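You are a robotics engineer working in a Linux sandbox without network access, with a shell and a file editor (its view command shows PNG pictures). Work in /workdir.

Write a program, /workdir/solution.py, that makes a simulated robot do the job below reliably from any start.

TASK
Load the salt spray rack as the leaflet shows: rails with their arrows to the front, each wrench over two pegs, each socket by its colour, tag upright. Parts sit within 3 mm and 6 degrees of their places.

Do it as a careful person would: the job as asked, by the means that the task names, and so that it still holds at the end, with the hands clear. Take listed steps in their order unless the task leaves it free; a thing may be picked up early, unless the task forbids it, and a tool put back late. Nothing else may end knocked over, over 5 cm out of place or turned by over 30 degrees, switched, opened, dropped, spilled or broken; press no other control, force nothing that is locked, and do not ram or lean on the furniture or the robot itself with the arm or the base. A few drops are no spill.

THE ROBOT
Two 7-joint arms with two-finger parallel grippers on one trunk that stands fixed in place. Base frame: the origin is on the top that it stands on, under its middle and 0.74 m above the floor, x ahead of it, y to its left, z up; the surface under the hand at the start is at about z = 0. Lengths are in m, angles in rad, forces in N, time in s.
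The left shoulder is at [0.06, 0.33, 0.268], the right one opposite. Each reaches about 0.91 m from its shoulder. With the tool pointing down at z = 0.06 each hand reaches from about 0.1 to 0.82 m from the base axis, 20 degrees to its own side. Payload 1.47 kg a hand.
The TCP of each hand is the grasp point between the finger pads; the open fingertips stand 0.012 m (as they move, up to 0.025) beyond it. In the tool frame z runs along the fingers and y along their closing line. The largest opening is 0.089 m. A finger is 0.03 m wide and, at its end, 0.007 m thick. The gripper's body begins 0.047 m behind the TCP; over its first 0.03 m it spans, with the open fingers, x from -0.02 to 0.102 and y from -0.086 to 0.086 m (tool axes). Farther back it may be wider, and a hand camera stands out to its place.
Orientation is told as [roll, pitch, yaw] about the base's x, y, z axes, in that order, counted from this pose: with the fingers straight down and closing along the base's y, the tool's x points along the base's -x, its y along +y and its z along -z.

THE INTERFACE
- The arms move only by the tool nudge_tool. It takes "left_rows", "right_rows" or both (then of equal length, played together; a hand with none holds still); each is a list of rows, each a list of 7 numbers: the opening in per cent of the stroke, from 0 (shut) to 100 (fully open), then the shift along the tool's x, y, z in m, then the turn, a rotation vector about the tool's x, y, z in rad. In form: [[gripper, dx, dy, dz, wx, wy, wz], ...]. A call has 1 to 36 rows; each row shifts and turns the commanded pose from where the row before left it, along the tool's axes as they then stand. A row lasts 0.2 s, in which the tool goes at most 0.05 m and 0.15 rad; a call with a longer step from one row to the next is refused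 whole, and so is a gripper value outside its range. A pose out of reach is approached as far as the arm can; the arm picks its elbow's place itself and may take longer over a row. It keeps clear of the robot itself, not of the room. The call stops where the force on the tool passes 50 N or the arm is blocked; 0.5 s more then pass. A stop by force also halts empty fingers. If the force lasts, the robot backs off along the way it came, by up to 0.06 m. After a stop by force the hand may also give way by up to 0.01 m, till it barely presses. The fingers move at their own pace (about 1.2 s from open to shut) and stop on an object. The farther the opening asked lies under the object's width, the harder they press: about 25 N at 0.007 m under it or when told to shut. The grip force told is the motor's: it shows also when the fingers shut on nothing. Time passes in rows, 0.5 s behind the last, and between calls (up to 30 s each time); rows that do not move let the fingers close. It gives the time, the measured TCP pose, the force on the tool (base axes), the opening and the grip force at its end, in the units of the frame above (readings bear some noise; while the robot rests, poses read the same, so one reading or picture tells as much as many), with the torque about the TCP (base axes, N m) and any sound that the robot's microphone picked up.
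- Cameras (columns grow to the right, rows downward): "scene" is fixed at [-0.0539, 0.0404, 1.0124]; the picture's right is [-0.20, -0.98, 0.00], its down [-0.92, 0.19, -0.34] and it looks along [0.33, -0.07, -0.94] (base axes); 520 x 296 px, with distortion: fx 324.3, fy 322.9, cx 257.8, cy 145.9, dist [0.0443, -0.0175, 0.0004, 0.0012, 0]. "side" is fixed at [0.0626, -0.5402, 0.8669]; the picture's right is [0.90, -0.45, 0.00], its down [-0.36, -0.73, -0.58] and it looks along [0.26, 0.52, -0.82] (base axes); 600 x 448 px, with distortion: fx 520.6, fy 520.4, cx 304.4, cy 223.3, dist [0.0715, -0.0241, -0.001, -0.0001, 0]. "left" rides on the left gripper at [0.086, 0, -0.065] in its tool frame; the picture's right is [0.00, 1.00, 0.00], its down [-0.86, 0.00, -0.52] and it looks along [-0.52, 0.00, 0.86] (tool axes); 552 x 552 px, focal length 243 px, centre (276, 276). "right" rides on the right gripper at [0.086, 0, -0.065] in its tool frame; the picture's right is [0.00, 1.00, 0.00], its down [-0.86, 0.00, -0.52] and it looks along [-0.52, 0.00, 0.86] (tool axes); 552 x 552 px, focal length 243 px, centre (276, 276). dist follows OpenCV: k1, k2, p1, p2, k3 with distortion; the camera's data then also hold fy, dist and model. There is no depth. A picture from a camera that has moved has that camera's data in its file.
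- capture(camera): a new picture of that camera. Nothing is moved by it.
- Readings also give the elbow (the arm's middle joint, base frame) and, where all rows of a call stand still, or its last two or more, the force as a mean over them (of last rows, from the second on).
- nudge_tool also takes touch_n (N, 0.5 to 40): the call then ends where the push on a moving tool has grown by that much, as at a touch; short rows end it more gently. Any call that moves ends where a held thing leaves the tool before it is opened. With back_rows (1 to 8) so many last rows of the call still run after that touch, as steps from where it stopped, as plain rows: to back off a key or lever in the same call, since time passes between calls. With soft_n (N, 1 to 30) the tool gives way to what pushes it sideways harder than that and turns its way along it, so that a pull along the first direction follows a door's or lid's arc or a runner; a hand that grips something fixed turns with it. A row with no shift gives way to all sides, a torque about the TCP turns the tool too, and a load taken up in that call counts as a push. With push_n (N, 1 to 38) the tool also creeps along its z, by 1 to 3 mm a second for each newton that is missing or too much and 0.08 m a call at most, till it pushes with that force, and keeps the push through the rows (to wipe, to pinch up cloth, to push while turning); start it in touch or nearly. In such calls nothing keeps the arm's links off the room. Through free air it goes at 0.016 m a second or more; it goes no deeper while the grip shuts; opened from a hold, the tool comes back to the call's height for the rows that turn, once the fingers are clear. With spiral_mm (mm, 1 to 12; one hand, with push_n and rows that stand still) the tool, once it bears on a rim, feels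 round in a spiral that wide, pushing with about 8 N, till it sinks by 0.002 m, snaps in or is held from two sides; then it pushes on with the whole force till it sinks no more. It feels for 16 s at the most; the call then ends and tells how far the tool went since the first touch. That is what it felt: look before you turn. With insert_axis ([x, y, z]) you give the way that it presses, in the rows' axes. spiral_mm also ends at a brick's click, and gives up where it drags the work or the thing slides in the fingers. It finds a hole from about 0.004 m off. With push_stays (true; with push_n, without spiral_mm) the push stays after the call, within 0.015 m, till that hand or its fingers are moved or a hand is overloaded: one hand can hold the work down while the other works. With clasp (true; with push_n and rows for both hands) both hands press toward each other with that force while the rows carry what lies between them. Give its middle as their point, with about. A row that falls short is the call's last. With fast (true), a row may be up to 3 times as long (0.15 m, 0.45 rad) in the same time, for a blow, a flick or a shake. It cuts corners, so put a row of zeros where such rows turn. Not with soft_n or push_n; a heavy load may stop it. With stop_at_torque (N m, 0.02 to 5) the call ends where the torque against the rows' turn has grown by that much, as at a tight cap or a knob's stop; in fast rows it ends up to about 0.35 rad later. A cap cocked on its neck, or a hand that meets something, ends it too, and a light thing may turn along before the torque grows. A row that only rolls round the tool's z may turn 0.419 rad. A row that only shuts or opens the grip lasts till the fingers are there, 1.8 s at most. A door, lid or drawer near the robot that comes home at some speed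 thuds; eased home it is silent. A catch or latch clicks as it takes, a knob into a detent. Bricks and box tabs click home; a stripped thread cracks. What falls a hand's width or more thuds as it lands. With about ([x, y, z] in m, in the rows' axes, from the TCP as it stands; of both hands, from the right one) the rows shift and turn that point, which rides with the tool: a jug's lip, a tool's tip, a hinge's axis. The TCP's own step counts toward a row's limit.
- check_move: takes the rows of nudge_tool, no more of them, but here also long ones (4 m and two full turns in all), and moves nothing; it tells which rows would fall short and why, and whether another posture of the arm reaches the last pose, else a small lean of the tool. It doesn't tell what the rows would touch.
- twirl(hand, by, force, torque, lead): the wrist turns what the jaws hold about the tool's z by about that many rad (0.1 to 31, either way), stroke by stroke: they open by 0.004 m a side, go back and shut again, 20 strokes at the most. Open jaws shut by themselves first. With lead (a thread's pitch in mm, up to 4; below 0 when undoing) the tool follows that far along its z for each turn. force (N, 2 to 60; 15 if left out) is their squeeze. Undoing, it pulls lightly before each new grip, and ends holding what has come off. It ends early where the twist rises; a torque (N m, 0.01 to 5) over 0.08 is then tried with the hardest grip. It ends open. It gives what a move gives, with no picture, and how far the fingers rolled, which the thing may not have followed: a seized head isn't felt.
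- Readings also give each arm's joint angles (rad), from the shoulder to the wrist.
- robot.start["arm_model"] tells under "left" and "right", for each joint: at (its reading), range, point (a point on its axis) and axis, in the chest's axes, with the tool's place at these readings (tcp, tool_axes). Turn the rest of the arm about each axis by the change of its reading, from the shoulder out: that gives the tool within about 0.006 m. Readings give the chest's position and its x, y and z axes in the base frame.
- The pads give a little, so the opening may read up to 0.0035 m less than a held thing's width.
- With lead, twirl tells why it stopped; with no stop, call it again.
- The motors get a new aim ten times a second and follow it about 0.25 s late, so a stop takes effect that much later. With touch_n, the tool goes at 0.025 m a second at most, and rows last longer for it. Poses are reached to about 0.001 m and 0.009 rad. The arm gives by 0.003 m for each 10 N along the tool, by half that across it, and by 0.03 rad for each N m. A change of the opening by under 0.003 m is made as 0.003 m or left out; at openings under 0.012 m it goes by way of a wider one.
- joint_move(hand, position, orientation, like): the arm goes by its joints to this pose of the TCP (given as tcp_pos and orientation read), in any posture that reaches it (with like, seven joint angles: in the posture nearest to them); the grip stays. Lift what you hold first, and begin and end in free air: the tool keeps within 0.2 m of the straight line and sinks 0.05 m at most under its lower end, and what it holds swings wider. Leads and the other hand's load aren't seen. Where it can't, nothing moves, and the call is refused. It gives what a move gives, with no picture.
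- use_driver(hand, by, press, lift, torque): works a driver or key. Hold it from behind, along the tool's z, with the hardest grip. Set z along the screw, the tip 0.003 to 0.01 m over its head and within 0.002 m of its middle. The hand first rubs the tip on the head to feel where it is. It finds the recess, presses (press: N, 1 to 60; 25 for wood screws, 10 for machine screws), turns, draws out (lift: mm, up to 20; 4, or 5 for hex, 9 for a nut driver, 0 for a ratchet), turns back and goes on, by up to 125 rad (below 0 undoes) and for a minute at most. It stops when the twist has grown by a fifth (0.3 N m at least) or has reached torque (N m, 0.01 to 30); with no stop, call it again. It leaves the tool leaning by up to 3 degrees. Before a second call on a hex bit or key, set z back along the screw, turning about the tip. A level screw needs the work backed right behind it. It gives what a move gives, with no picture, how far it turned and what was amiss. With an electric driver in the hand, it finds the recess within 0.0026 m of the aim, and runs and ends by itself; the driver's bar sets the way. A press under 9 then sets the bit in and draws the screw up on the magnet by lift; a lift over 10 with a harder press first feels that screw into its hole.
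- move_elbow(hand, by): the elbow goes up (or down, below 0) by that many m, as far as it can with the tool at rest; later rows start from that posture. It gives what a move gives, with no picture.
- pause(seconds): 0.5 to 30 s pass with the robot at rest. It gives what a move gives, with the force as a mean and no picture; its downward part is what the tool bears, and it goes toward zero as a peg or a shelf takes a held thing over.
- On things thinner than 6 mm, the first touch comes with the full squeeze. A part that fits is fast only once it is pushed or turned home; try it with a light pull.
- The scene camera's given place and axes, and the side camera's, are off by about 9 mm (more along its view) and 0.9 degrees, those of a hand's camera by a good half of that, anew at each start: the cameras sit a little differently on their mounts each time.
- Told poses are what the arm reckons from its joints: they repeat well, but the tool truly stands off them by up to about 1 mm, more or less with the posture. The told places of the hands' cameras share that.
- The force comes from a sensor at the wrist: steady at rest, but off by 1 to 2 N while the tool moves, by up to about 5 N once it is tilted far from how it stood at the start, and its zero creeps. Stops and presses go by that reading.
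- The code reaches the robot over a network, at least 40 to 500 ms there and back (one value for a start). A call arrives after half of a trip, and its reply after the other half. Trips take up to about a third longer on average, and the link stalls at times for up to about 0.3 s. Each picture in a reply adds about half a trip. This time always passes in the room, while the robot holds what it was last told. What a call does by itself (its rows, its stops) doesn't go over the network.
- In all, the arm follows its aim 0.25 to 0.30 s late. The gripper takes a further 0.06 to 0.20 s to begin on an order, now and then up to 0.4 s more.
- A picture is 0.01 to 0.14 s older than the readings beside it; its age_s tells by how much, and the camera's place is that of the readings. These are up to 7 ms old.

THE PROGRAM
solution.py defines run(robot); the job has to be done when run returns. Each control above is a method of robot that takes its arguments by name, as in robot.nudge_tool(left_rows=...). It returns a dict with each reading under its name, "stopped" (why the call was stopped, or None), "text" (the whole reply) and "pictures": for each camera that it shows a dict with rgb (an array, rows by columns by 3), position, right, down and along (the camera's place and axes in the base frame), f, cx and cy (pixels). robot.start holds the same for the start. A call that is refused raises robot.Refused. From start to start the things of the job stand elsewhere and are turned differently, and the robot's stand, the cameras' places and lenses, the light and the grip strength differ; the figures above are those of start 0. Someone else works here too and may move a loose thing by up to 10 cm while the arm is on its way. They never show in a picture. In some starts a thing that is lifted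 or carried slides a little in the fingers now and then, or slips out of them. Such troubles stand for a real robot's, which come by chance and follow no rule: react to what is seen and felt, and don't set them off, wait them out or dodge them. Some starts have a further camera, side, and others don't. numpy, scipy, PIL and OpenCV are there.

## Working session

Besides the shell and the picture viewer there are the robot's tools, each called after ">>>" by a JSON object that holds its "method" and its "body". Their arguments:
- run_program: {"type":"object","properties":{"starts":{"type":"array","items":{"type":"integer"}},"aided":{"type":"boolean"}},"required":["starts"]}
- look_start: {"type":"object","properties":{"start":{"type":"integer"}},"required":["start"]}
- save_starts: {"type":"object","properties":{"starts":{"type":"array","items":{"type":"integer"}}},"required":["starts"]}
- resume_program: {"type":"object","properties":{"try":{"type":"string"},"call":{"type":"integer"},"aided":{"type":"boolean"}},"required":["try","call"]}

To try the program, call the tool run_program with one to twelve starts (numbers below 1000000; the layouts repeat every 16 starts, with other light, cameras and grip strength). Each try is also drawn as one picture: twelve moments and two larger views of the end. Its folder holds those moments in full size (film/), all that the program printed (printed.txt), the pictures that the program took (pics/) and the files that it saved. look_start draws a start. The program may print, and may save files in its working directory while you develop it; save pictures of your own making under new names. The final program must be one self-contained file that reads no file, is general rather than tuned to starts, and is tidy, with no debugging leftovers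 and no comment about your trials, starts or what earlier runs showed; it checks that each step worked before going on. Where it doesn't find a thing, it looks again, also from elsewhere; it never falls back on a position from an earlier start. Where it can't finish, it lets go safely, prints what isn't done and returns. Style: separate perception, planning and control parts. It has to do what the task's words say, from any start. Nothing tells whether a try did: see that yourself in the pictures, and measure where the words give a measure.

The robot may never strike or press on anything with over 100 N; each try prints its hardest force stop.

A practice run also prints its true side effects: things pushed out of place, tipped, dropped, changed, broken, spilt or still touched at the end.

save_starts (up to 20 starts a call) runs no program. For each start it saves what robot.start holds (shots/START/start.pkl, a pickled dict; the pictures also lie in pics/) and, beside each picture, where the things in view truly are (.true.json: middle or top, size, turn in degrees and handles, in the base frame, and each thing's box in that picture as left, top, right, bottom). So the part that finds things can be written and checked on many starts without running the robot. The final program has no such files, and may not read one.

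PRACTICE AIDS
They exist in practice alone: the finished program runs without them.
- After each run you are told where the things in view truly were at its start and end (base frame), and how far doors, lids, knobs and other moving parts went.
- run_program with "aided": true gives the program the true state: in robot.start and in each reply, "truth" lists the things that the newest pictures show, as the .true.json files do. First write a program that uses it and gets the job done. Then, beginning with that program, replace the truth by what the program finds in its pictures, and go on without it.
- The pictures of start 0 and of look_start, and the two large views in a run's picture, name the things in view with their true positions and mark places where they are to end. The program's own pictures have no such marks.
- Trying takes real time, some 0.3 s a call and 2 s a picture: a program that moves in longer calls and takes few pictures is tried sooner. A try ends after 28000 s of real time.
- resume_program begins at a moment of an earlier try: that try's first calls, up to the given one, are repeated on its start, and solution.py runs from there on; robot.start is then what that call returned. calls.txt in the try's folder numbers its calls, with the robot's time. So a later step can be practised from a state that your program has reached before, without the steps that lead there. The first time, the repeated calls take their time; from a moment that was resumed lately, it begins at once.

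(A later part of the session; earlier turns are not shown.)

View /workdir/v/scenes0.png

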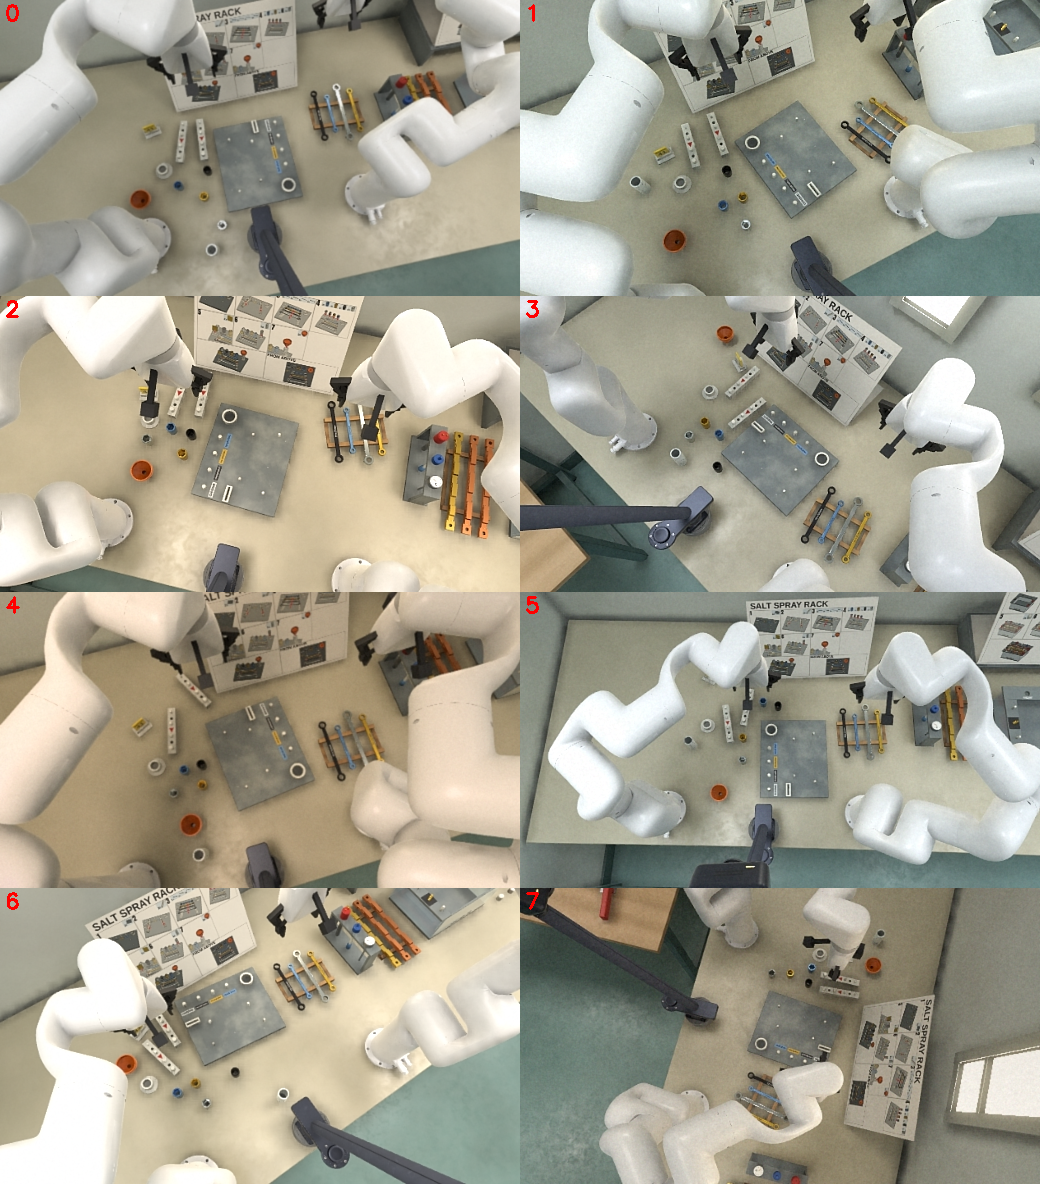

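View /workdir/v/scenes1.png

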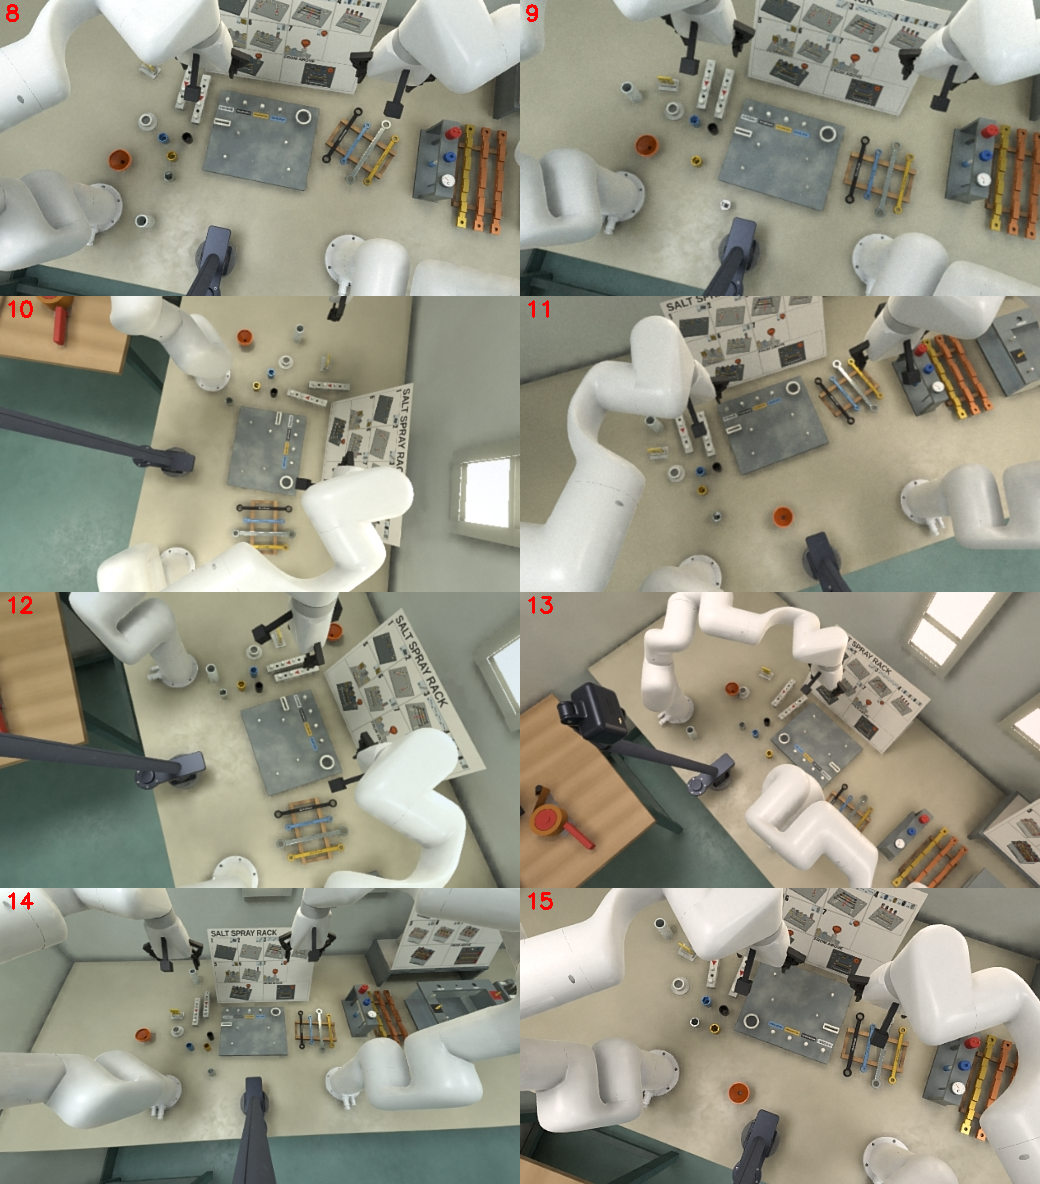

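```bash
cd /workdir; cat > tab2.py <<'E'
import json,glob,pickle,sys
import numpy as np
A={}
for s in range(16):
    T={}
    for f in glob.glob(f'shots/{s}/pics/*.true.json'):
        for t in json.load(open(f))['things']:
            T[(t['name'],tuple(t['centre']))]=t
    for k in sorted(T):
        t=T[k]
        A.setdefault(t['name'],[]).append((s,t['centre'][0],t['centre'][1],t['yaw'],t['size']))
for n,l in A.items():
    print(n,set(tuple(x[4]) for x in l))
    if 'wrench' in n and 'rest' not in n: continue
    print('   ',' '.join('%d:(%d,%d,%d)'%(s,x*1000,y*1000,a) for s,x,y,a,_ in l))
for s in range(16):
    d=pickle.load(open(f'shots/{s}/start.pkl','rb'))
    print(s,d['left_tcp_pos'],d['right_tcp_pos'],d['left_joint angles'],d['right_joint angles'])
E
python3 tab2.py
python3 -c "
import pickle,numpy as np,cv2
ims=[]
for s in range(16):
    d=pickle.load(open(f'shots/{s}/start.pkl','rb'))
    im=d['pictures']['left']['rgb'][::-1,::-1].copy()
    cv2.putText(im,str(s),(5,20),0,0.7,(255,0,0),2)
    ims.append(cv2.resize(im,None,fx=.6,fy=.6,interpolation=cv2.INTER_AREA))
m=np.vstack([np.hstack(ims[i*4:i*4+4]) for i in range(4)])
cv2.imwrite(f'v/lefts.png',m[...,::-1])
"
```

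```text
batch tag {(0.036, 0.004, 0.046)}
    0:(400,287,-77) 1:(463,230,-87) 2:(433,341,-79) 3:(451,271,-108) 4:(490,230,-61) 5:(546,219,-116) 6:(520,261,-67) 7:(463,343,-91) 8:(460,297,-112) 9:(378,302,-82) 10:(452,430,-92) 11:(436,348,-103) 12:(400,334,-92) 13:(426,209,-71) 14:(390,325,-92) 15:(410,382,-101)
black ring wrench {(0.183, 0.022, 0.009)}
black test socket {(0.026, 0.026, 0.038)}
    0:(227,130,-79) 1:(334,88,-98) 2:(340,185,-107) 3:(149,57,-82) 4:(323,87,-93) 5:(433,-36,-108) 6:(246,89,-74) 7:(345,196,-98) 8:(284,144,-113) 9:(282,147,-106) 10:(285,291,-73) 11:(335,195,-88) 12:(288,188,-16) 13:(281,42,-52) 14:(274,171,-134) 15:(284,217,-71)
blue ring wrench {(0.137, 0.016, 0.007)}
blue test socket {(0.026, 0.026, 0.038)}
    0:(197,223,-86) 1:(248,134,-65) 2:(344,242,-104) 3:(223,128,-112) 4:(322,136,3) 5:(447,19,-120) 6:(286,256,-76) 7:(343,252,-87) 8:(270,205,-86) 9:(290,198,179) 10:(265,357,-89) 11:(338,242,-78) 12:(287,242,-89) 13:(215,35,-84) 14:(229,249,-60) 15:(291,271,-97)
collector tube {(0.03, 0.03, 0.075)}
    0:(-8,149,13) 1:(393,311,99) 2:(523,433,-21) 3:(90,157,-93) 4:(91,143,-17) 5:(285,263,34) 6:(113,16,-98) 7:(546,416,129) 8:(51,192,39) 9:(322,374,95) 10:(338,510,160) 11:(514,331,94) 12:(162,267,-178) 13:(35,195,-128) 14:(581,258,48) 15:(441,459,67)
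fog funnel {(0.056, 0.056, 0.046)}
    0:(176,334,-152) 1:(215,278,-31) 2:(207,279,-21) 3:(489,374,177) 4:(170,150,-23) 5:(115,153,-93) 6:(435,335,79) 7:(550,310,-11) 8:(188,296,120) 9:(195,292,133) 10:(155,467,-14) 11:(142,60,-158) 12:(565,291,-4) 13:(270,237,-139) 14:(281,433,88) 15:(89,95,162)
gold ring wrench {(0.16, 0.019, 0.008)}
gold test socket {(0.026, 0.026, 0.038)}
    0:(148,152,-110) 1:(245,78,45) 2:(279,191,-119) 3:(221,189,-107) 4:(266,98,-127) 5:(312,85,-35) 6:(282,200,-88) 7:(274,213,-60) 8:(227,171,-84) 9:(188,163,-61) 10:(222,302,34) 11:(284,252,78) 12:(237,208,-101) 13:(198,-64,-62) 14:(224,180,-102) 15:(226,220,-141)
immersion heater {(0.026, 0.026, 0.136)}
    0:(353,-500,-90) 1:(453,-550,-90) 3:(403,-500,-90) 8:(403,-500,-90) 9:(403,-500,-90)
peg rail {(0.022, 0.14, 0.036)}
    0:(336,132,-92) 0:(341,196,-104) 1:(453,68,-95) 1:(454,151,-97) 2:(452,253,-93) 2:(469,186,-87) 3:(336,120,-95) 3:(406,211,-89) 4:(449,147,-102) 4:(559,55,-62) 5:(366,142,-79) 5:(429,75,-100) 6:(408,245,-76) 6:(483,187,-88) 7:(450,240,-90) 7:(459,192,-86) 8:(400,135,-90) 8:(431,185,-92) 9:(384,147,-88) 9:(399,200,-86) 10:(400,291,-99) 10:(471,346,-85) 11:(445,200,-92) 11:(475,261,-89) 12:(400,240,-90) 12:(415,201,-91) 13:(401,22,-91) 13:(417,94,-79) 14:(400,240,-90) 14:(438,199,-90) 15:(401,212,-91) 15:(402,295,-77)
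rack base {(0.276, 0.232, 0.034)}
    0:(229,-24,-179) 1:(297,-105,10) 2:(315,20,-2) 3:(301,-53,-91) 4:(319,-79,-174) 5:(246,-94,1) 6:(415,2,-97) 7:(342,12,175) 8:(325,-50,-90) 9:(265,-42,-93) 10:(293,90,-90) 11:(415,3,-88) 12:(328,0,-89) 13:(363,-152,91) 14:(301,-6,-92) 15:(360,37,90)
silver ring wrench {(0.206, 0.025, 0.009)}
silver test socket {(0.026, 0.026, 0.038)}
    0:(55,114,-63) 1:(175,100,-81) 2:(296,296,-89) 3:(158,189,-107) 4:(267,177,-102) 5:(231,82,5) 6:(215,203,-169) 7:(210,197,123) 8:(173,165,-84) 9:(99,62,-99) 10:(139,235,122) 11:(201,232,-92) 12:(176,199,168) 13:(198,94,-72) 14:(120,158,-163) 15:(225,277,-79)
wrench rest {(0.17, 0.087, 0.014)}
    0:(340,-319,-92) 2:(465,-261,-72) 5:(344,-332,-86) 7:(299,-245,-100) 8:(354,-315,-113) 12:(300,-265,-96) 15:(327,-208,-84)
stem thermometer {(0.032, 0.032, 0.113)}
    1:(337,-550,-90) 2:(337,-450,-90) 4:(337,-550,-90) 5:(337,-550,-90) 11:(337,-450,-90) 13:(287,-600,-90)
leaflet {(0.42, 0.193, 0.265)}
    3:(615,73,-90) 10:(584,81,-90) 12:(607,-25,-87) 13:(607,-135,-88) 14:(543,-58,-91) 15:(596,52,-91)
air pipe {(0.024, 0.024, 0.13)}
    4:(395,-550,-90) 9:(345,-500,-90) 11:(395,-450,-90)
funnel holder {(0.052, 0.052, 0.024)}
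    6:(360,315,-90) 7:(360,315,-90)
tag holder {(0.052, 0.036, 0.018)}
    6:(520,261,-67) 10:(452,430,-92) 14:(390,325,-92)
0 [0.3786, 0.0988, 0.3306] [0.5497, -0.3294, 0.2159] [1.004, -0.307, -0.318, 2.042, -0.096, 1.391, -2.426] [-1.213, 1.18, 1.831, 1.888, -1.115, 1.677, -2.391]
1 [0.4624, 0.0152, 0.3234] [0.3974, -0.3513, 0.322] [0.463, 0.112, 0.216, 1.637, -0.024, 1.395, -2.459] [-0.969, -0.654, 0.656, 2.208, 0.382, 1.487, 2.688]
2 [0.351, 0.174, 0.343] [0.4096, -0.2146, 0.3144] [0.922, -0.534, -0.318, 2.178, -0.161, 1.477, -2.48] [1.375, -0.604, -0.801, 2.143, -0.424, 1.459, -2.421]
3 [0.452, 0.1007, 0.2583] [0.4796, -0.2806, 0.2448] [0.475, -0.072, 0.054, 2.035, 0.005, 1.176, -2.616] [1.382, -0.436, -1.115, 2.155, -0.417, 1.216, -2.683]
4 [0.4635, -0.0003, 0.3336] [0.3714, -0.3765, 0.3288] [0.466, 0.152, 0.244, 1.56, -0.038, 1.431, -2.428] [-0.82, -0.654, 0.478, 2.253, 0.284, 1.489, 2.688]
5 [0.3897, 0.0366, 0.3042] [0.3421, -0.3119, 0.3485] [0.567, -0.129, 0.15, 1.962, 0.021, 1.309, -2.429] [1.148, -0.934, -0.62, 2.234, -0.492, 1.719, -2.473]
6 [0.4169, 0.2012, 0.2492] [0.4118, -0.2112, 0.3169] [0.656, -0.33, -0.278, 2.3, -0.098, 1.161, -2.71] [1.382, -0.592, -0.803, 2.129, -0.417, 1.459, -2.419]
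7 [0.4117, 0.212, 0.2641] [0.4361, -0.1561, 0.2428] [0.653, -0.37, -0.286, 2.288, -0.112, 1.215, -2.716] [1.457, -0.339, -0.925, 2.196, -0.293, 1.169, -2.464]
8 [0.384, 0.0763, 0.3016] [0.4212, -0.2739, 0.3131] [0.813, -0.229, -0.134, 2.068, -0.031, 1.302, -2.449] [1.504, -0.836, -0.92, 2.128, -0.63, 1.6, -2.381]
9 [0.37, 0.1281, 0.3294] [0.4408, -0.3081, 0.2486] [1.066, -0.407, -0.394, 2.114, -0.154, 1.408, -2.416] [1.262, -0.646, -0.99, 2.264, -0.546, 1.311, -2.609]
10 [0.4005, 0.4471, 0.3411] [0.4619, -0.0235, 0.3238] [-0.754, -0.428, 0.333, 2.107, 0.138, 1.443, 2.676] [0.433, 0.093, 0.232, 1.658, -0.023, 1.395, -2.473]
11 [0.4303, 0.1701, 0.288] [0.392, -0.2466, 0.3207] [0.686, -0.262, -0.25, 2.131, -0.066, 1.264, -2.676] [1.3, -0.716, -0.745, 2.192, -0.463, 1.524, -2.424]
12 [0.3693, 0.1298, 0.3458] [0.4279, -0.1753, 0.2612] [1.066, -0.407, -0.389, 2.068, -0.152, 1.456, -2.419] [1.436, -0.44, -0.897, 2.197, -0.358, 1.251, -2.436]
13 [0.4582, -0.0627, 0.2536] [0.0896, -0.7298, 0.3195] [0.698, 0.291, 0.094, 1.599, -0.028, 1.253, -2.344] [-1.45, -0.267, -0.04, 2.056, -0.01, 1.353, 1.651]
14 [0.4086, 0.2184, 0.2788] [0.427, -0.178, 0.2816] [0.651, -0.398, -0.291, 2.267, -0.117, 1.258, -2.721] [1.431, -0.461, -0.873, 2.154, -0.36, 1.314, -2.433]
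15 [0.3724, 0.121, 0.3047] [0.3673, -0.1366, 0.305] [1.058, -0.384, -0.391, 2.168, -0.148, 1.333, -2.416] [0.976, -0.422, -0.34, 2.204, -0.141, 1.34, -2.447]
```

View /workdir/v/lefts.png

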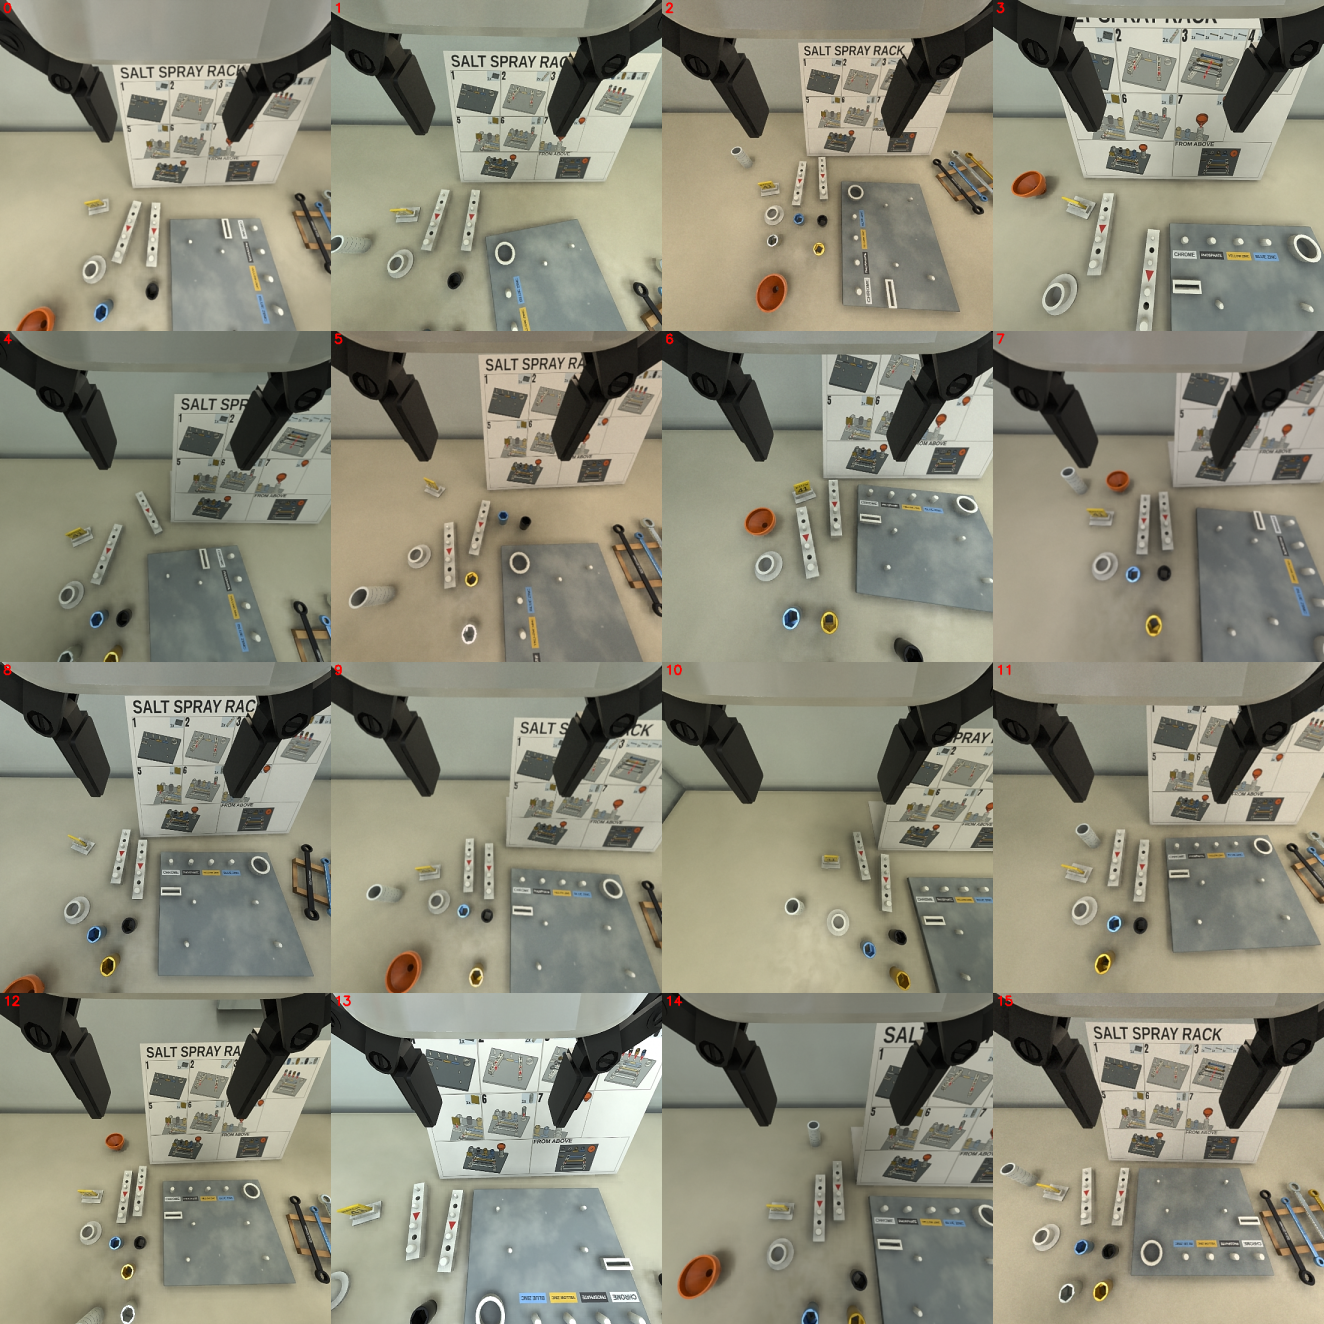

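```bash
cd /workdir; mkdir -p dev; cat > dev/mot.py <<'E'
import numpy as np, pickle, cv2
from scipy.spatial.transform import Rotation as Rot
R0=np.diag([-1.,1,-1])
def rpy(r,p,y): return Rot.from_euler('xyz',[r,p,y]).as_matrix()@R0
class Arm:
    def __init__(s,robot,side):
        s.r=robot; s.side=side; s.grip=100; s.upd(robot.start)
    def upd(s,rep):
        s.rep=rep
        s.p=np.array(rep[s.side+'_tcp_pos']); s.R=rpy(*rep[s.side+'_orientation'])
    def rows(s,p,R,step=0.04,turn=0.13):
        rv=Rot.from_matrix(s.R.T@R).as_rotvec()
        n=int(max(1,np.ceil(np.linalg.norm(p-s.p)/step),np.ceil(np.linalg.norm(rv)/turn)))
        out=[];Rc=s.R
        for i in range(n):
            d=Rc.T@((p-s.p)/n)
            out.append([s.grip,*map(float,d),*map(float,rv/n)])
            Rc=Rc@Rot.from_rotvec(rv/n).as_matrix()
        return out
    def go(s,p,R=None,step=0.04,**kw):
        p=np.array(p,float); R=s.R if R is None else R
        rep=s.r.nudge_tool(**{s.side+'_rows':s.rows(p,R,step)},**kw)
        s.upd(rep)
        print(s.side,'go',p.round(4),'err',((s.p-p)*1000).round(1),np.degrees(Rot.from_matrix(s.R@R.T).as_rotvec()).round(2),rep['stopped'],'t',rep['time_s'],list(rep['pictures']) if 'pictures' in rep else None,'F',rep[s.side+'_wrist_force'])
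        return rep
E
cat dev/mot.py > solution.py; cat >> solution.py <<'E'
def run(robot):
    L=Arm(robot,'left'); Rr=Arm(robot,'right')
    Rr.go([0.35,-0.42,0.3])
    P=[]
    def snap():
        r=robot.capture(camera='left'); P.append(r['pictures']['left']); return r
    r=L.go([0.40,0.1,0.28],rpy(0,-0.7,0)); print(r['text'])
    print(snap()['text'])
    for z,x in((0.28,0.57),(0.21,0.52),(0.14,0.47)):
        for y in (0.22,0.12,0.02,-0.08):
            L.go([x,y,z],rpy(0,-0.9,0)); snap()
    L.go([0.38,0.1,0.25],rpy(0,0,0)); snap()
    pickle.dump(P,open('P.pkl','wb'))
E
```

```text
(no output)
```

>>> {"method": "run_program", "body": {"starts": [3], "aided": true}}

```text
start 3: the program ran to its end; ended at 28 s after 29 calls; force stops 0; side effects: none; picture: runs/003_start3/film.png
truly, at the start (base frame, m): rack base middle [0.301, -0.053, 0.017], turned -91.0 degrees; peg rail middle [0.336, 0.12, 0.018], turned -95.0 degrees; peg rail middle [0.406, 0.211, 0.018], turned -89.0 degrees; silver ring wrench middle [0.266, -0.33, 0.017], turned 12.0 degrees; silver test socket middle [0.158, 0.189, 0.019], turned -107.0 degrees; black ring wrench middle [0.249, -0.252, 0.017], turned 12.0 degrees; black test socket middle [0.149, 0.057, 0.019], turned -82.0 degrees; gold ring wrench middle [0.275, -0.369, 0.017], turned 12.0 degrees; gold test socket middle [0.221, 0.189, 0.019], turned -107.0 degrees; blue ring wrench middle [0.257, -0.291, 0.017], turned 12.0 degrees; blue test socket middle [0.223, 0.128, 0.019], turned -112.0 degrees; collector tube middle [0.09, 0.157, 0.038], turned -93.0 degrees; fog funnel middle [0.489, 0.374, 0.023], turned 177.0 degrees; batch tag middle [0.451, 0.271, 0.029], turned -108.0 degrees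; leaflet middle [0.615, 0.073, 0.133], turned -90.0 degrees; immersion heater middle [0.403, -0.5, 0.08], turned -90.0 degrees
truly, at the end (base frame, m): rack base middle [0.301, -0.053, 0.017], turned -91.0 degrees; peg rail middle [0.336, 0.12, 0.018], turned -95.0 degrees; peg rail middle [0.406, 0.211, 0.018], turned -89.0 degrees; silver ring wrench middle [0.266, -0.33, 0.017], turned 12.0 degrees; silver test socket middle [0.158, 0.189, 0.019], turned -107.0 degrees; black ring wrench middle [0.249, -0.252, 0.017], turned 12.0 degrees; black test socket middle [0.149, 0.057, 0.019], turned -82.0 degrees; gold ring wrench middle [0.275, -0.369, 0.017], turned 12.0 degrees; gold test socket middle [0.221, 0.189, 0.019], turned -107.0 degrees; blue ring wrench middle [0.257, -0.291, 0.017], turned 12.0 degrees; blue test socket middle [0.223, 0.128, 0.019], turned -112.0 degrees; collector tube middle [0.09, 0.157, 0.038], turned -93.0 degrees; fog funnel middle [0.489, 0.374, 0.023], turned 177.0 degrees; batch tag middle [0.451, 0.271, 0.029], turned -108.0 degrees; stem thermometer middle [0.287, -0.5, 0.069], turned -90.0 degrees; immersion heater middle [0.403, -0.5, 0.08], turned -90.0 degrees
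right go [ 0.35 -0.42  0.3 ] err [-0.4 -1.   0.2] [ 0.11 -0.29 -0.11] None t 1.7 [] F [0.2, 0.0, 0.3]
left go [0.4  0.1  0.28] err [-0.4 -0.2  0. ] [-0.09  0.23  0.04] None t 3.5 [] F [0.4, -0.3, -0.4]
time_s: 3.5
left_tcp_pos: [0.3996, 0.0998, 0.28]
left_orientation: [-0.002, -0.696, 0.002]
left_wrist_force: [0.4, -0.3, -0.4]
left_wrist_torque: [0.03, -0.01, 0.02]
left_finger_gap: 0.0888
left_grip_force: 0.0
left_joint angles: [0.396, -0.607, 0.332, 2.644, -0.471, 0.585, -2.086]
left_elbow: [-0.063, 0.363, 0.5372]
right_tcp_pos: [0.3498, -0.4204, 0.3]
right_orientation: [-0.002, -0.002, 0.0]
right_wrist_force: [0.2, -0.1, 0.2]
right_wrist_torque: [0.0, 0.02, 0.0]
right_finger_gap: 0.0888
right_grip_force: 0.0
right_joint angles: [0.869, -0.972, -0.75, 2.328, -0.6, 1.623, -2.793]
right_elbow: [-0.055, -0.5219, 0.465]
left joints allow a turn about the tool's z of: [1.222, -5.76]
chest position: [0.0002, -0.0001, 0.268]
chest axes: [[1.0, 0.0, 0.0], [0.0, 1.0, 0.0], [0.0, 0.0, 1.0]]
taken
left go [0.57 0.22 0.28] err [ 0.7 -0.3  1.3] [ 0.14 -0.23  0.18] None t 5.5 [] F [0.6, -0.7, -0.7]
left go [0.57 0.12 0.28] err [-0.8  0.3  0. ] [ 0.11 -0.11 -0.15] None t 6.8 [] F [0.5, -1.0, -0.5]
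left go [0.57 0.02 0.28] err [-0.4  0.4  0.1] [ 0.    0.06 -0.11] None t 8.2 [] F [0.7, -0.9, -0.6]
left go [ 0.57 -0.08  0.28] err [ 0.6 -0.5 -0.7] [ 0.    0.06 -0.11] None t 9.6 [] F [0.1, -1.4, -0.3]
left go [0.52 0.22 0.21] err [-1.4  0.4 -0.1] [-0.07 -0.23  0.14] None t 12.1 [] F [0.5, -0.8, -0.4]
left go [0.52 0.12 0.21] err [1.1 0.  0.8] [ 0.07  0.06 -0.14] None t 14.3 [] F [0.5, -0.8, -0.5]
left go [0.52 0.02 0.21] err [-0.2  0.1 -0.3] [-0.07  0.06  0.02] None t 15.8 [] F [0.5, -0.8, -0.4]
left go [ 0.52 -0.08  0.21] err [-0.1 -0.7 -0.1] [-0.    0.17  0.17] None t 17.1 [] F [0.3, -1.0, -0.6]
left go [0.47 0.22 0.14] err [ 0.5 -0.6 -0.3] [-0.07 -0.    0.02] None t 20.3 [] F [0.8, -0.9, -0.2]
left go [0.47 0.12 0.14] err [0.1 1.  0.5] [-0.11 -0.   -0.02] None t 22.5 [] F [0.5, -0.7, -0.5]
left go [0.47 0.02 0.14] err [-0.3  0.  -0.9] [-0.11 -0.    0.09] None t 23.8 [] F [0.7, -0.8, -0.5]
left go [ 0.47 -0.08  0.14] err [-0.5  0.  -0.3] [ 0.25 -0.12 -0.09] None t 25.4 [] F [0.6, -0.6, -0.2]
left go [0.38 0.1  0.25] err [0.5 0.3 0. ] [-0.12 -0.4  -0.17] None t 27.6 [] F [0.2, 0.1, -0.2]
```

```bash
cd /workdir; ls -R runs/003_start3 | head -80; cat runs/003_start3/calls.txt | head -5; python3 -c "
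import pickle,numpy as np,cv2
P=pickle.load(open('runs/003_start3/P.pkl','rb'))
ims=[cv2.resize(p['rgb'][::-1,::-1],None,fx=.6,fy=.6,interpolation=cv2.INTER_AREA) for p in P]
ims+= [ims[0]*0]*(16-len(ims))
m=np.vstack([np.hstack(ims[i*4:i*4+4]) for i in range(4)])
cv2.imwrite(f'v/a.png',m[...,::-1])
"
```

```text
runs/003_start3:
P.pkl
calls.txt
film
film.png
pics
printed.txt
solution.py

runs/003_start3/film:
00_0s.png
01_5s.png
02_5s.png
03_12s.png
04_12s.png
05_17s.png
06_17s.png
07_22s.png
08_22s.png
09_28s.png
10_28s.png
11_28s.png

runs/003_start3/pics:
000_left.json
000_left.png
000_right.json
000_right.png
000_scene.json
000_scene.png
000_side.json
000_side.png
003_left.json
003_left.png
006_left.json
006_left.png
008_left.json
008_left.png
010_left.json
010_left.png
012_left.json
012_left.png
015_left.json
015_left.png
017_left.json
017_left.png
019_left.json
019_left.png
022_left.json
022_left.png
024_left.json
024_left.png
027_left.json
027_left.png
029_left.json
029_left.png
031_left.json
031_left.png
034_left.json
034_left.png
1 1.7 s nudge_tool
2 3.5 s nudge_tool
3 3.6 s capture
4 5.5 s nudge_tool
5 5.5 s capture
```

View /workdir/v/a.png

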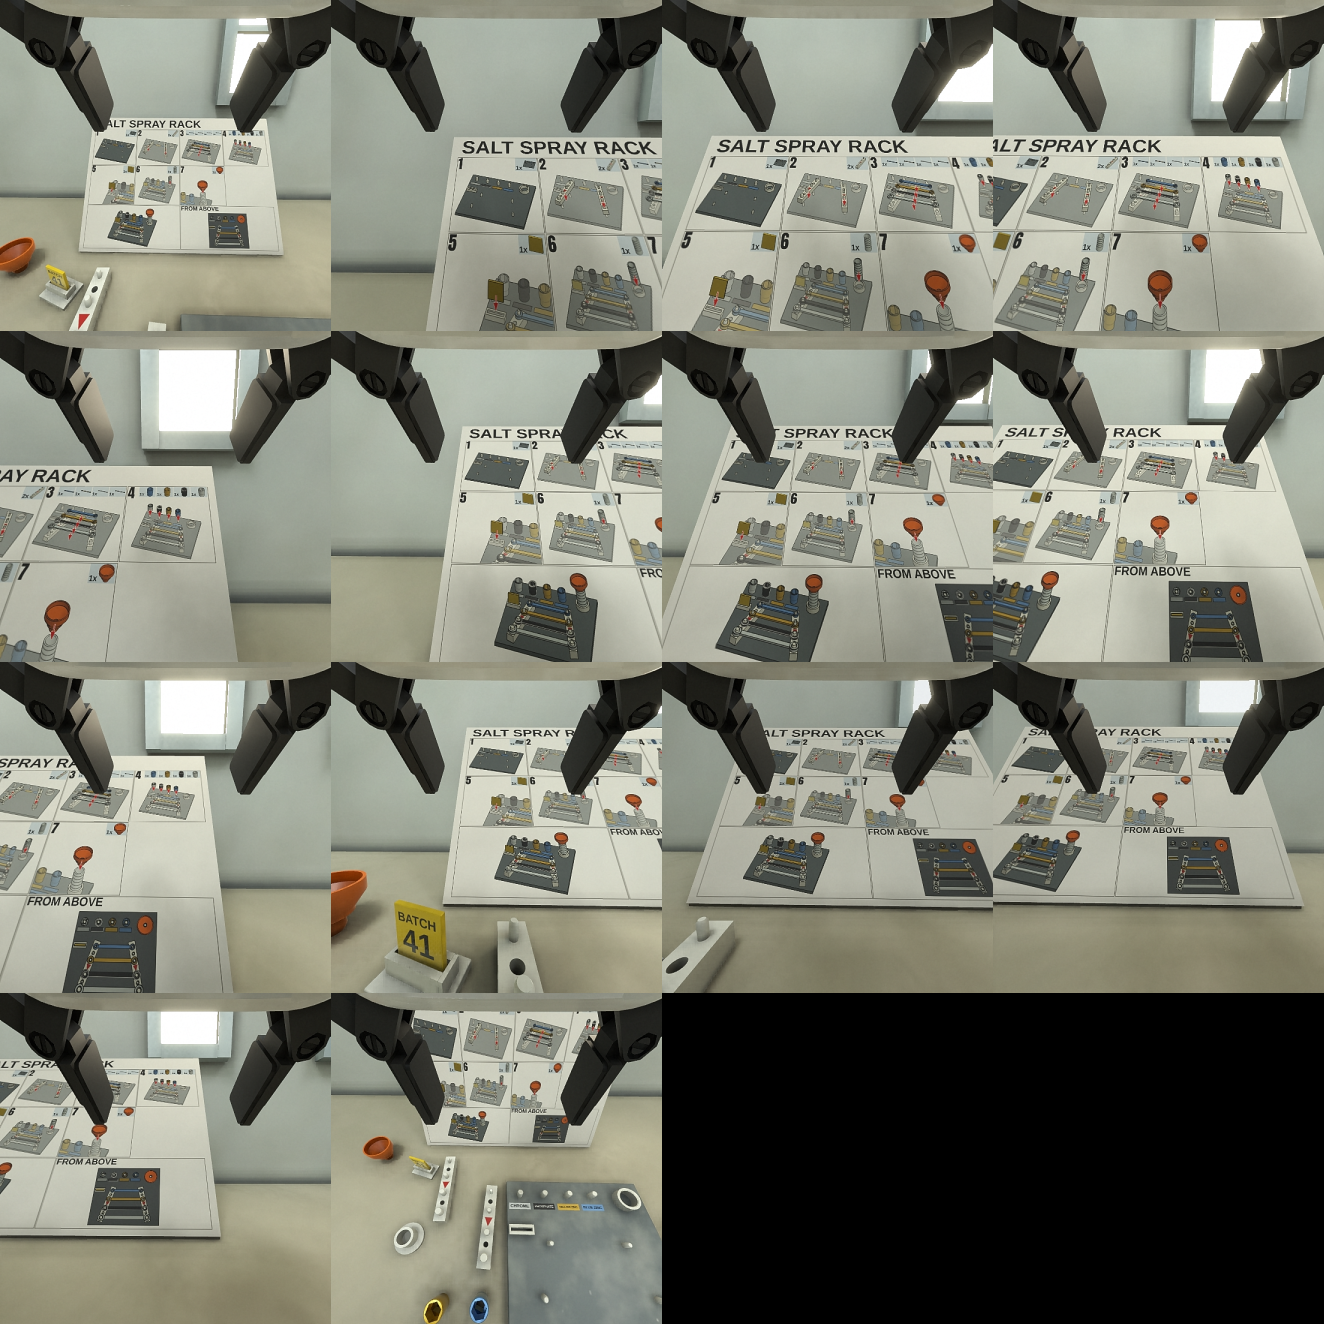

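```bash
cd /workdir; python3 -c "
import pickle,numpy as np,cv2
P=pickle.load(open('runs/003_start3/P.pkl','rb'))
f=lambda i,y0,y1,x0,x1,s:cv2.resize(P[i]['rgb'][::-1,::-1][y0:y1,x0:x1],None,fx=s,fy=s,interpolation=cv2.INTER_CUBIC)
a=f(2,250,552,0,552,2.6);b=f(3,250,552,0,552,2.6)
cv2.imwrite('v/a.png',np.vstack([a,b])[...,::-1])
a=f(5,380,552,240,480,3.2);b=f(7,380,552,260,500,3.2);c=f(12,380,552,110,350,3.2);d=f(10,270,442,100,340,3.2)
cv2.imwrite('v/b.png',np.vstack([np.hstack([a,b]),np.hstack([d,c])])[...,::-1])
"
```

```text
(no output)
```

View /workdir/v/a.png

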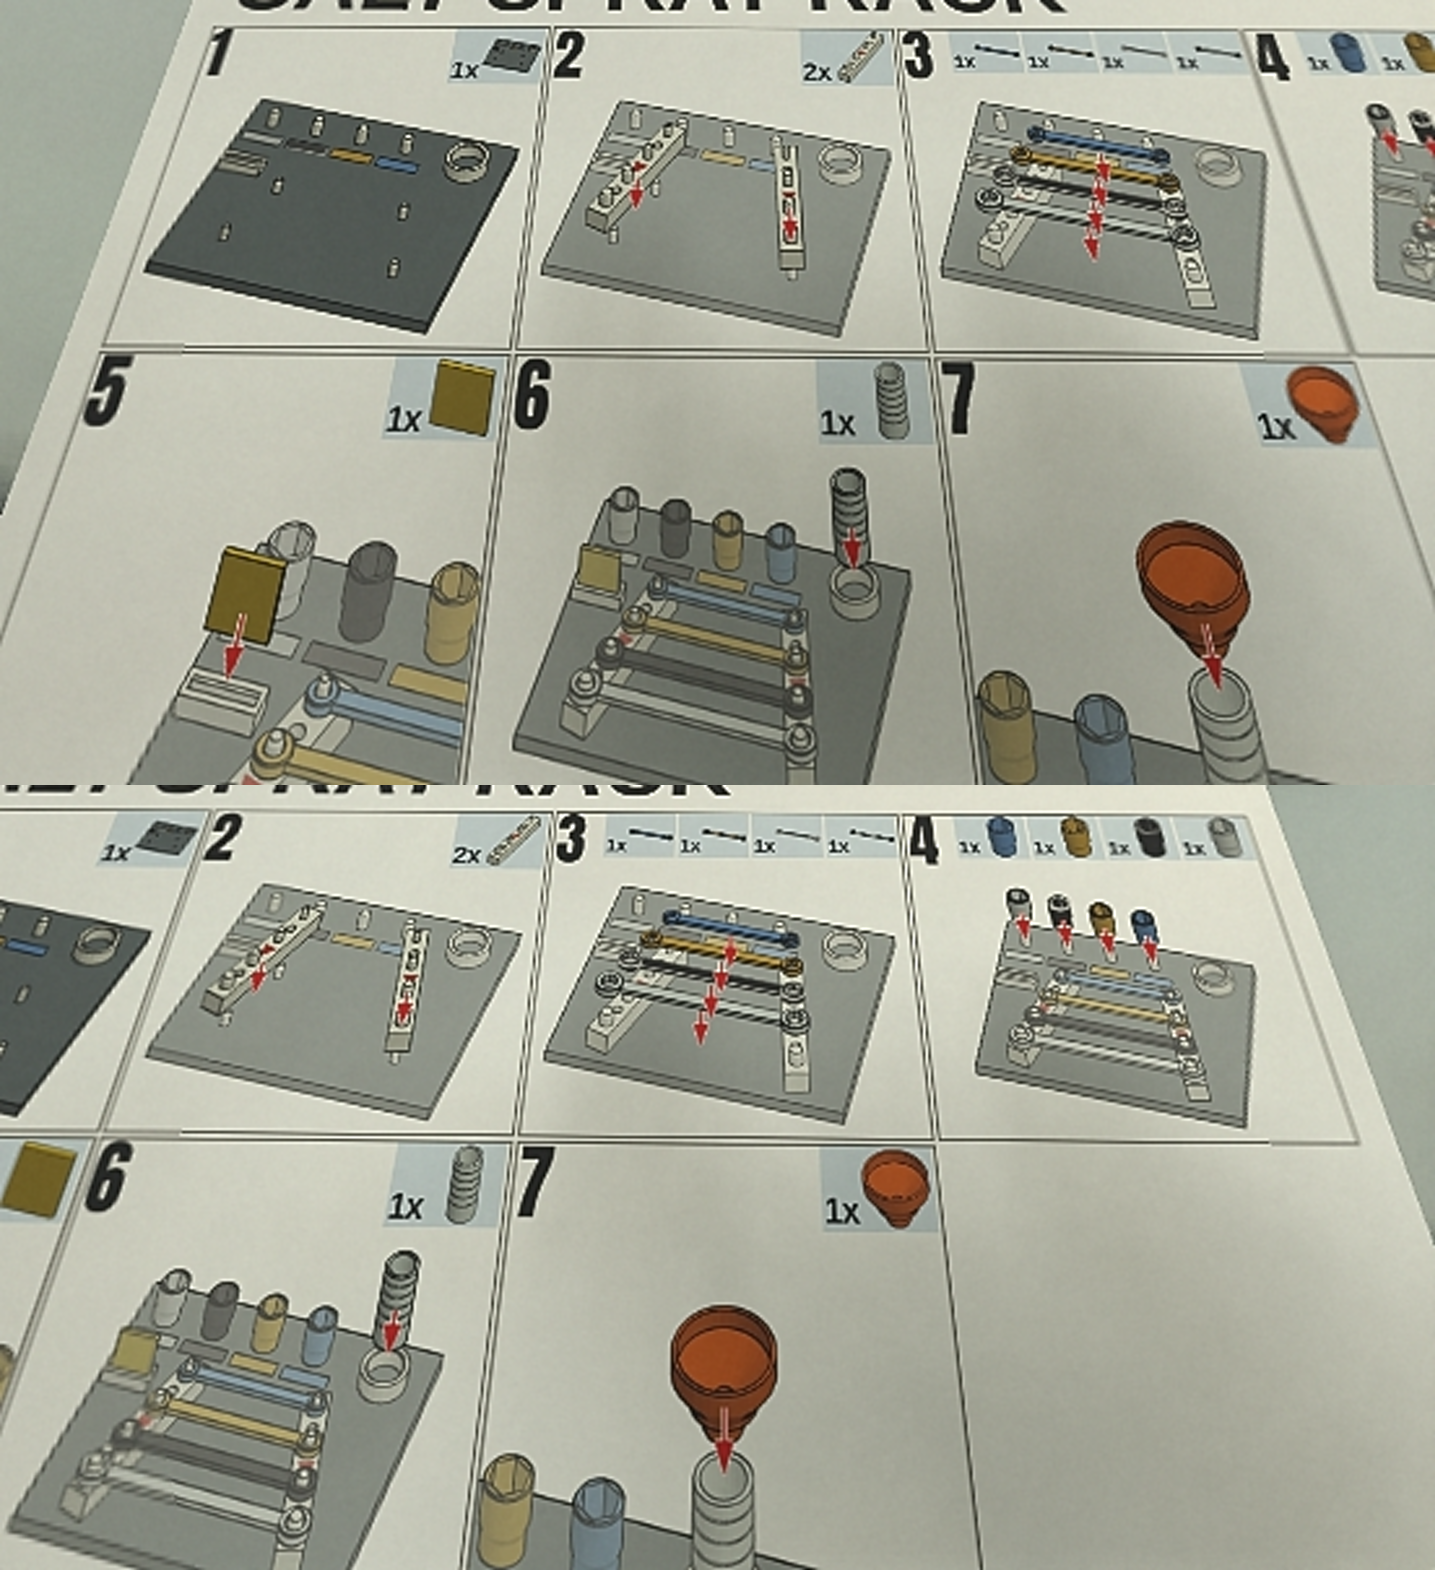

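View /workdir/v/b.png

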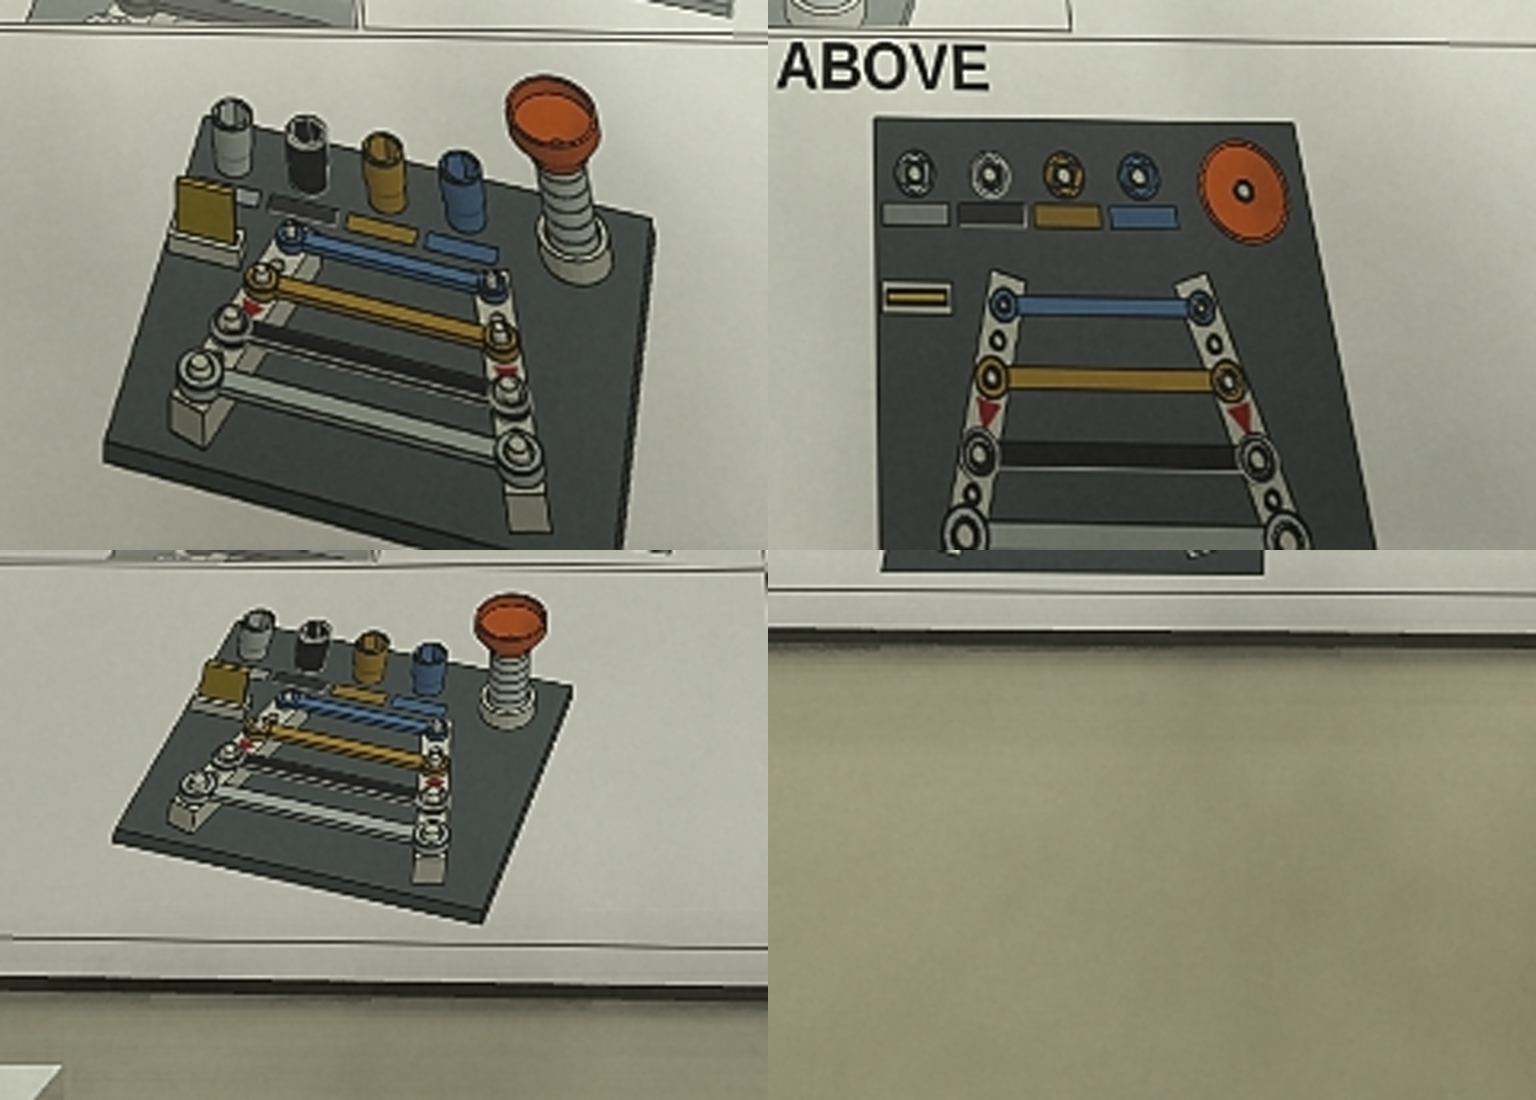

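```bash
cd /workdir; cat dev/mot.py > solution.py; cat >> solution.py <<'E'
def run(robot):
    L=Arm(robot,'left'); Rr=Arm(robot,'right')
    Rr.go([0.35,-0.42,0.3])
    P=[]
    def snap(A):
        robot.pause(seconds=0.5)
        r=robot.capture(camera=A.side); p=dict(r['pictures'][A.side]); p['side']=A.side
        p['tcp']=r[A.side+'_tcp_pos']; p['rpy']=r[A.side+'_orientation']; p['q']=r[A.side+'_joint angles']; p['gap']=r[A.side+'_finger_gap']; p['truth']=r.get('truth')
        P.append(p); return r
    def look(A,t,yaw,z,back=0.04,pitch=0):
        R=Rot.from_euler('z',yaw).as_matrix()@rpy(0,pitch,0)
        p=np.array([t[0]+back*np.cos(yaw),t[1]+back*np.sin(yaw),z])
        A.go(p,R); snap(A)
    B=(0.301,-0.053)
    L.go([0.36,0.0,0.25])
    for yaw in (0,-0.8,-1.57,-2.3,-3.1):
        look(L,B,yaw,0.17,0.06)
    for t in ((0.38,0.04),(0.38,-0.05),(0.38,-0.14),(0.25,-0.1),(0.25,0.02)):
        look(L,t,-3.1,0.07,0.02)
    for yaw in (-2.3,-1.57,-0.8): look(L,B,yaw,0.10,0.0)
    for t in ((0.38,0.04),(0.38,-0.05),(0.38,-0.14),(0.25,-0.1),(0.25,0.02)):
        look(L,t,0,0.07,0.02)
    for t in ((0.336,0.12),(0.406,0.211),(0.451,0.271),(0.489,0.374),(0.222,0.16),(0.149,0.057)):
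        for yaw in (0,-0.9,-1.8):
            look(L,t,yaw,0.085 if t[0]>0.3 else 0.11,0.0)
    L.go([0.2,0.1,0.2]);
    for yaw in (-1.8,-2.6): look(L,(0.09,0.157),yaw,0.12,0.0)
    L.go([0.3,0.2,0.25]);L.go([0.4,0.35,0.25],rpy(0,0,0))
    for yaw in (0,0.8,1.57):
        look(Rr,(0.262,-0.31),yaw,0.12,0.04)
    for t in ((0.33,-0.27),(0.35,-0.34),(0.2,-0.28),(0.22,-0.36)):
        look(Rr,t,1.57,0.055,0.02)
    pickle.dump(P,open('P.pkl','wb'))
E
```

```text
(no output)
```

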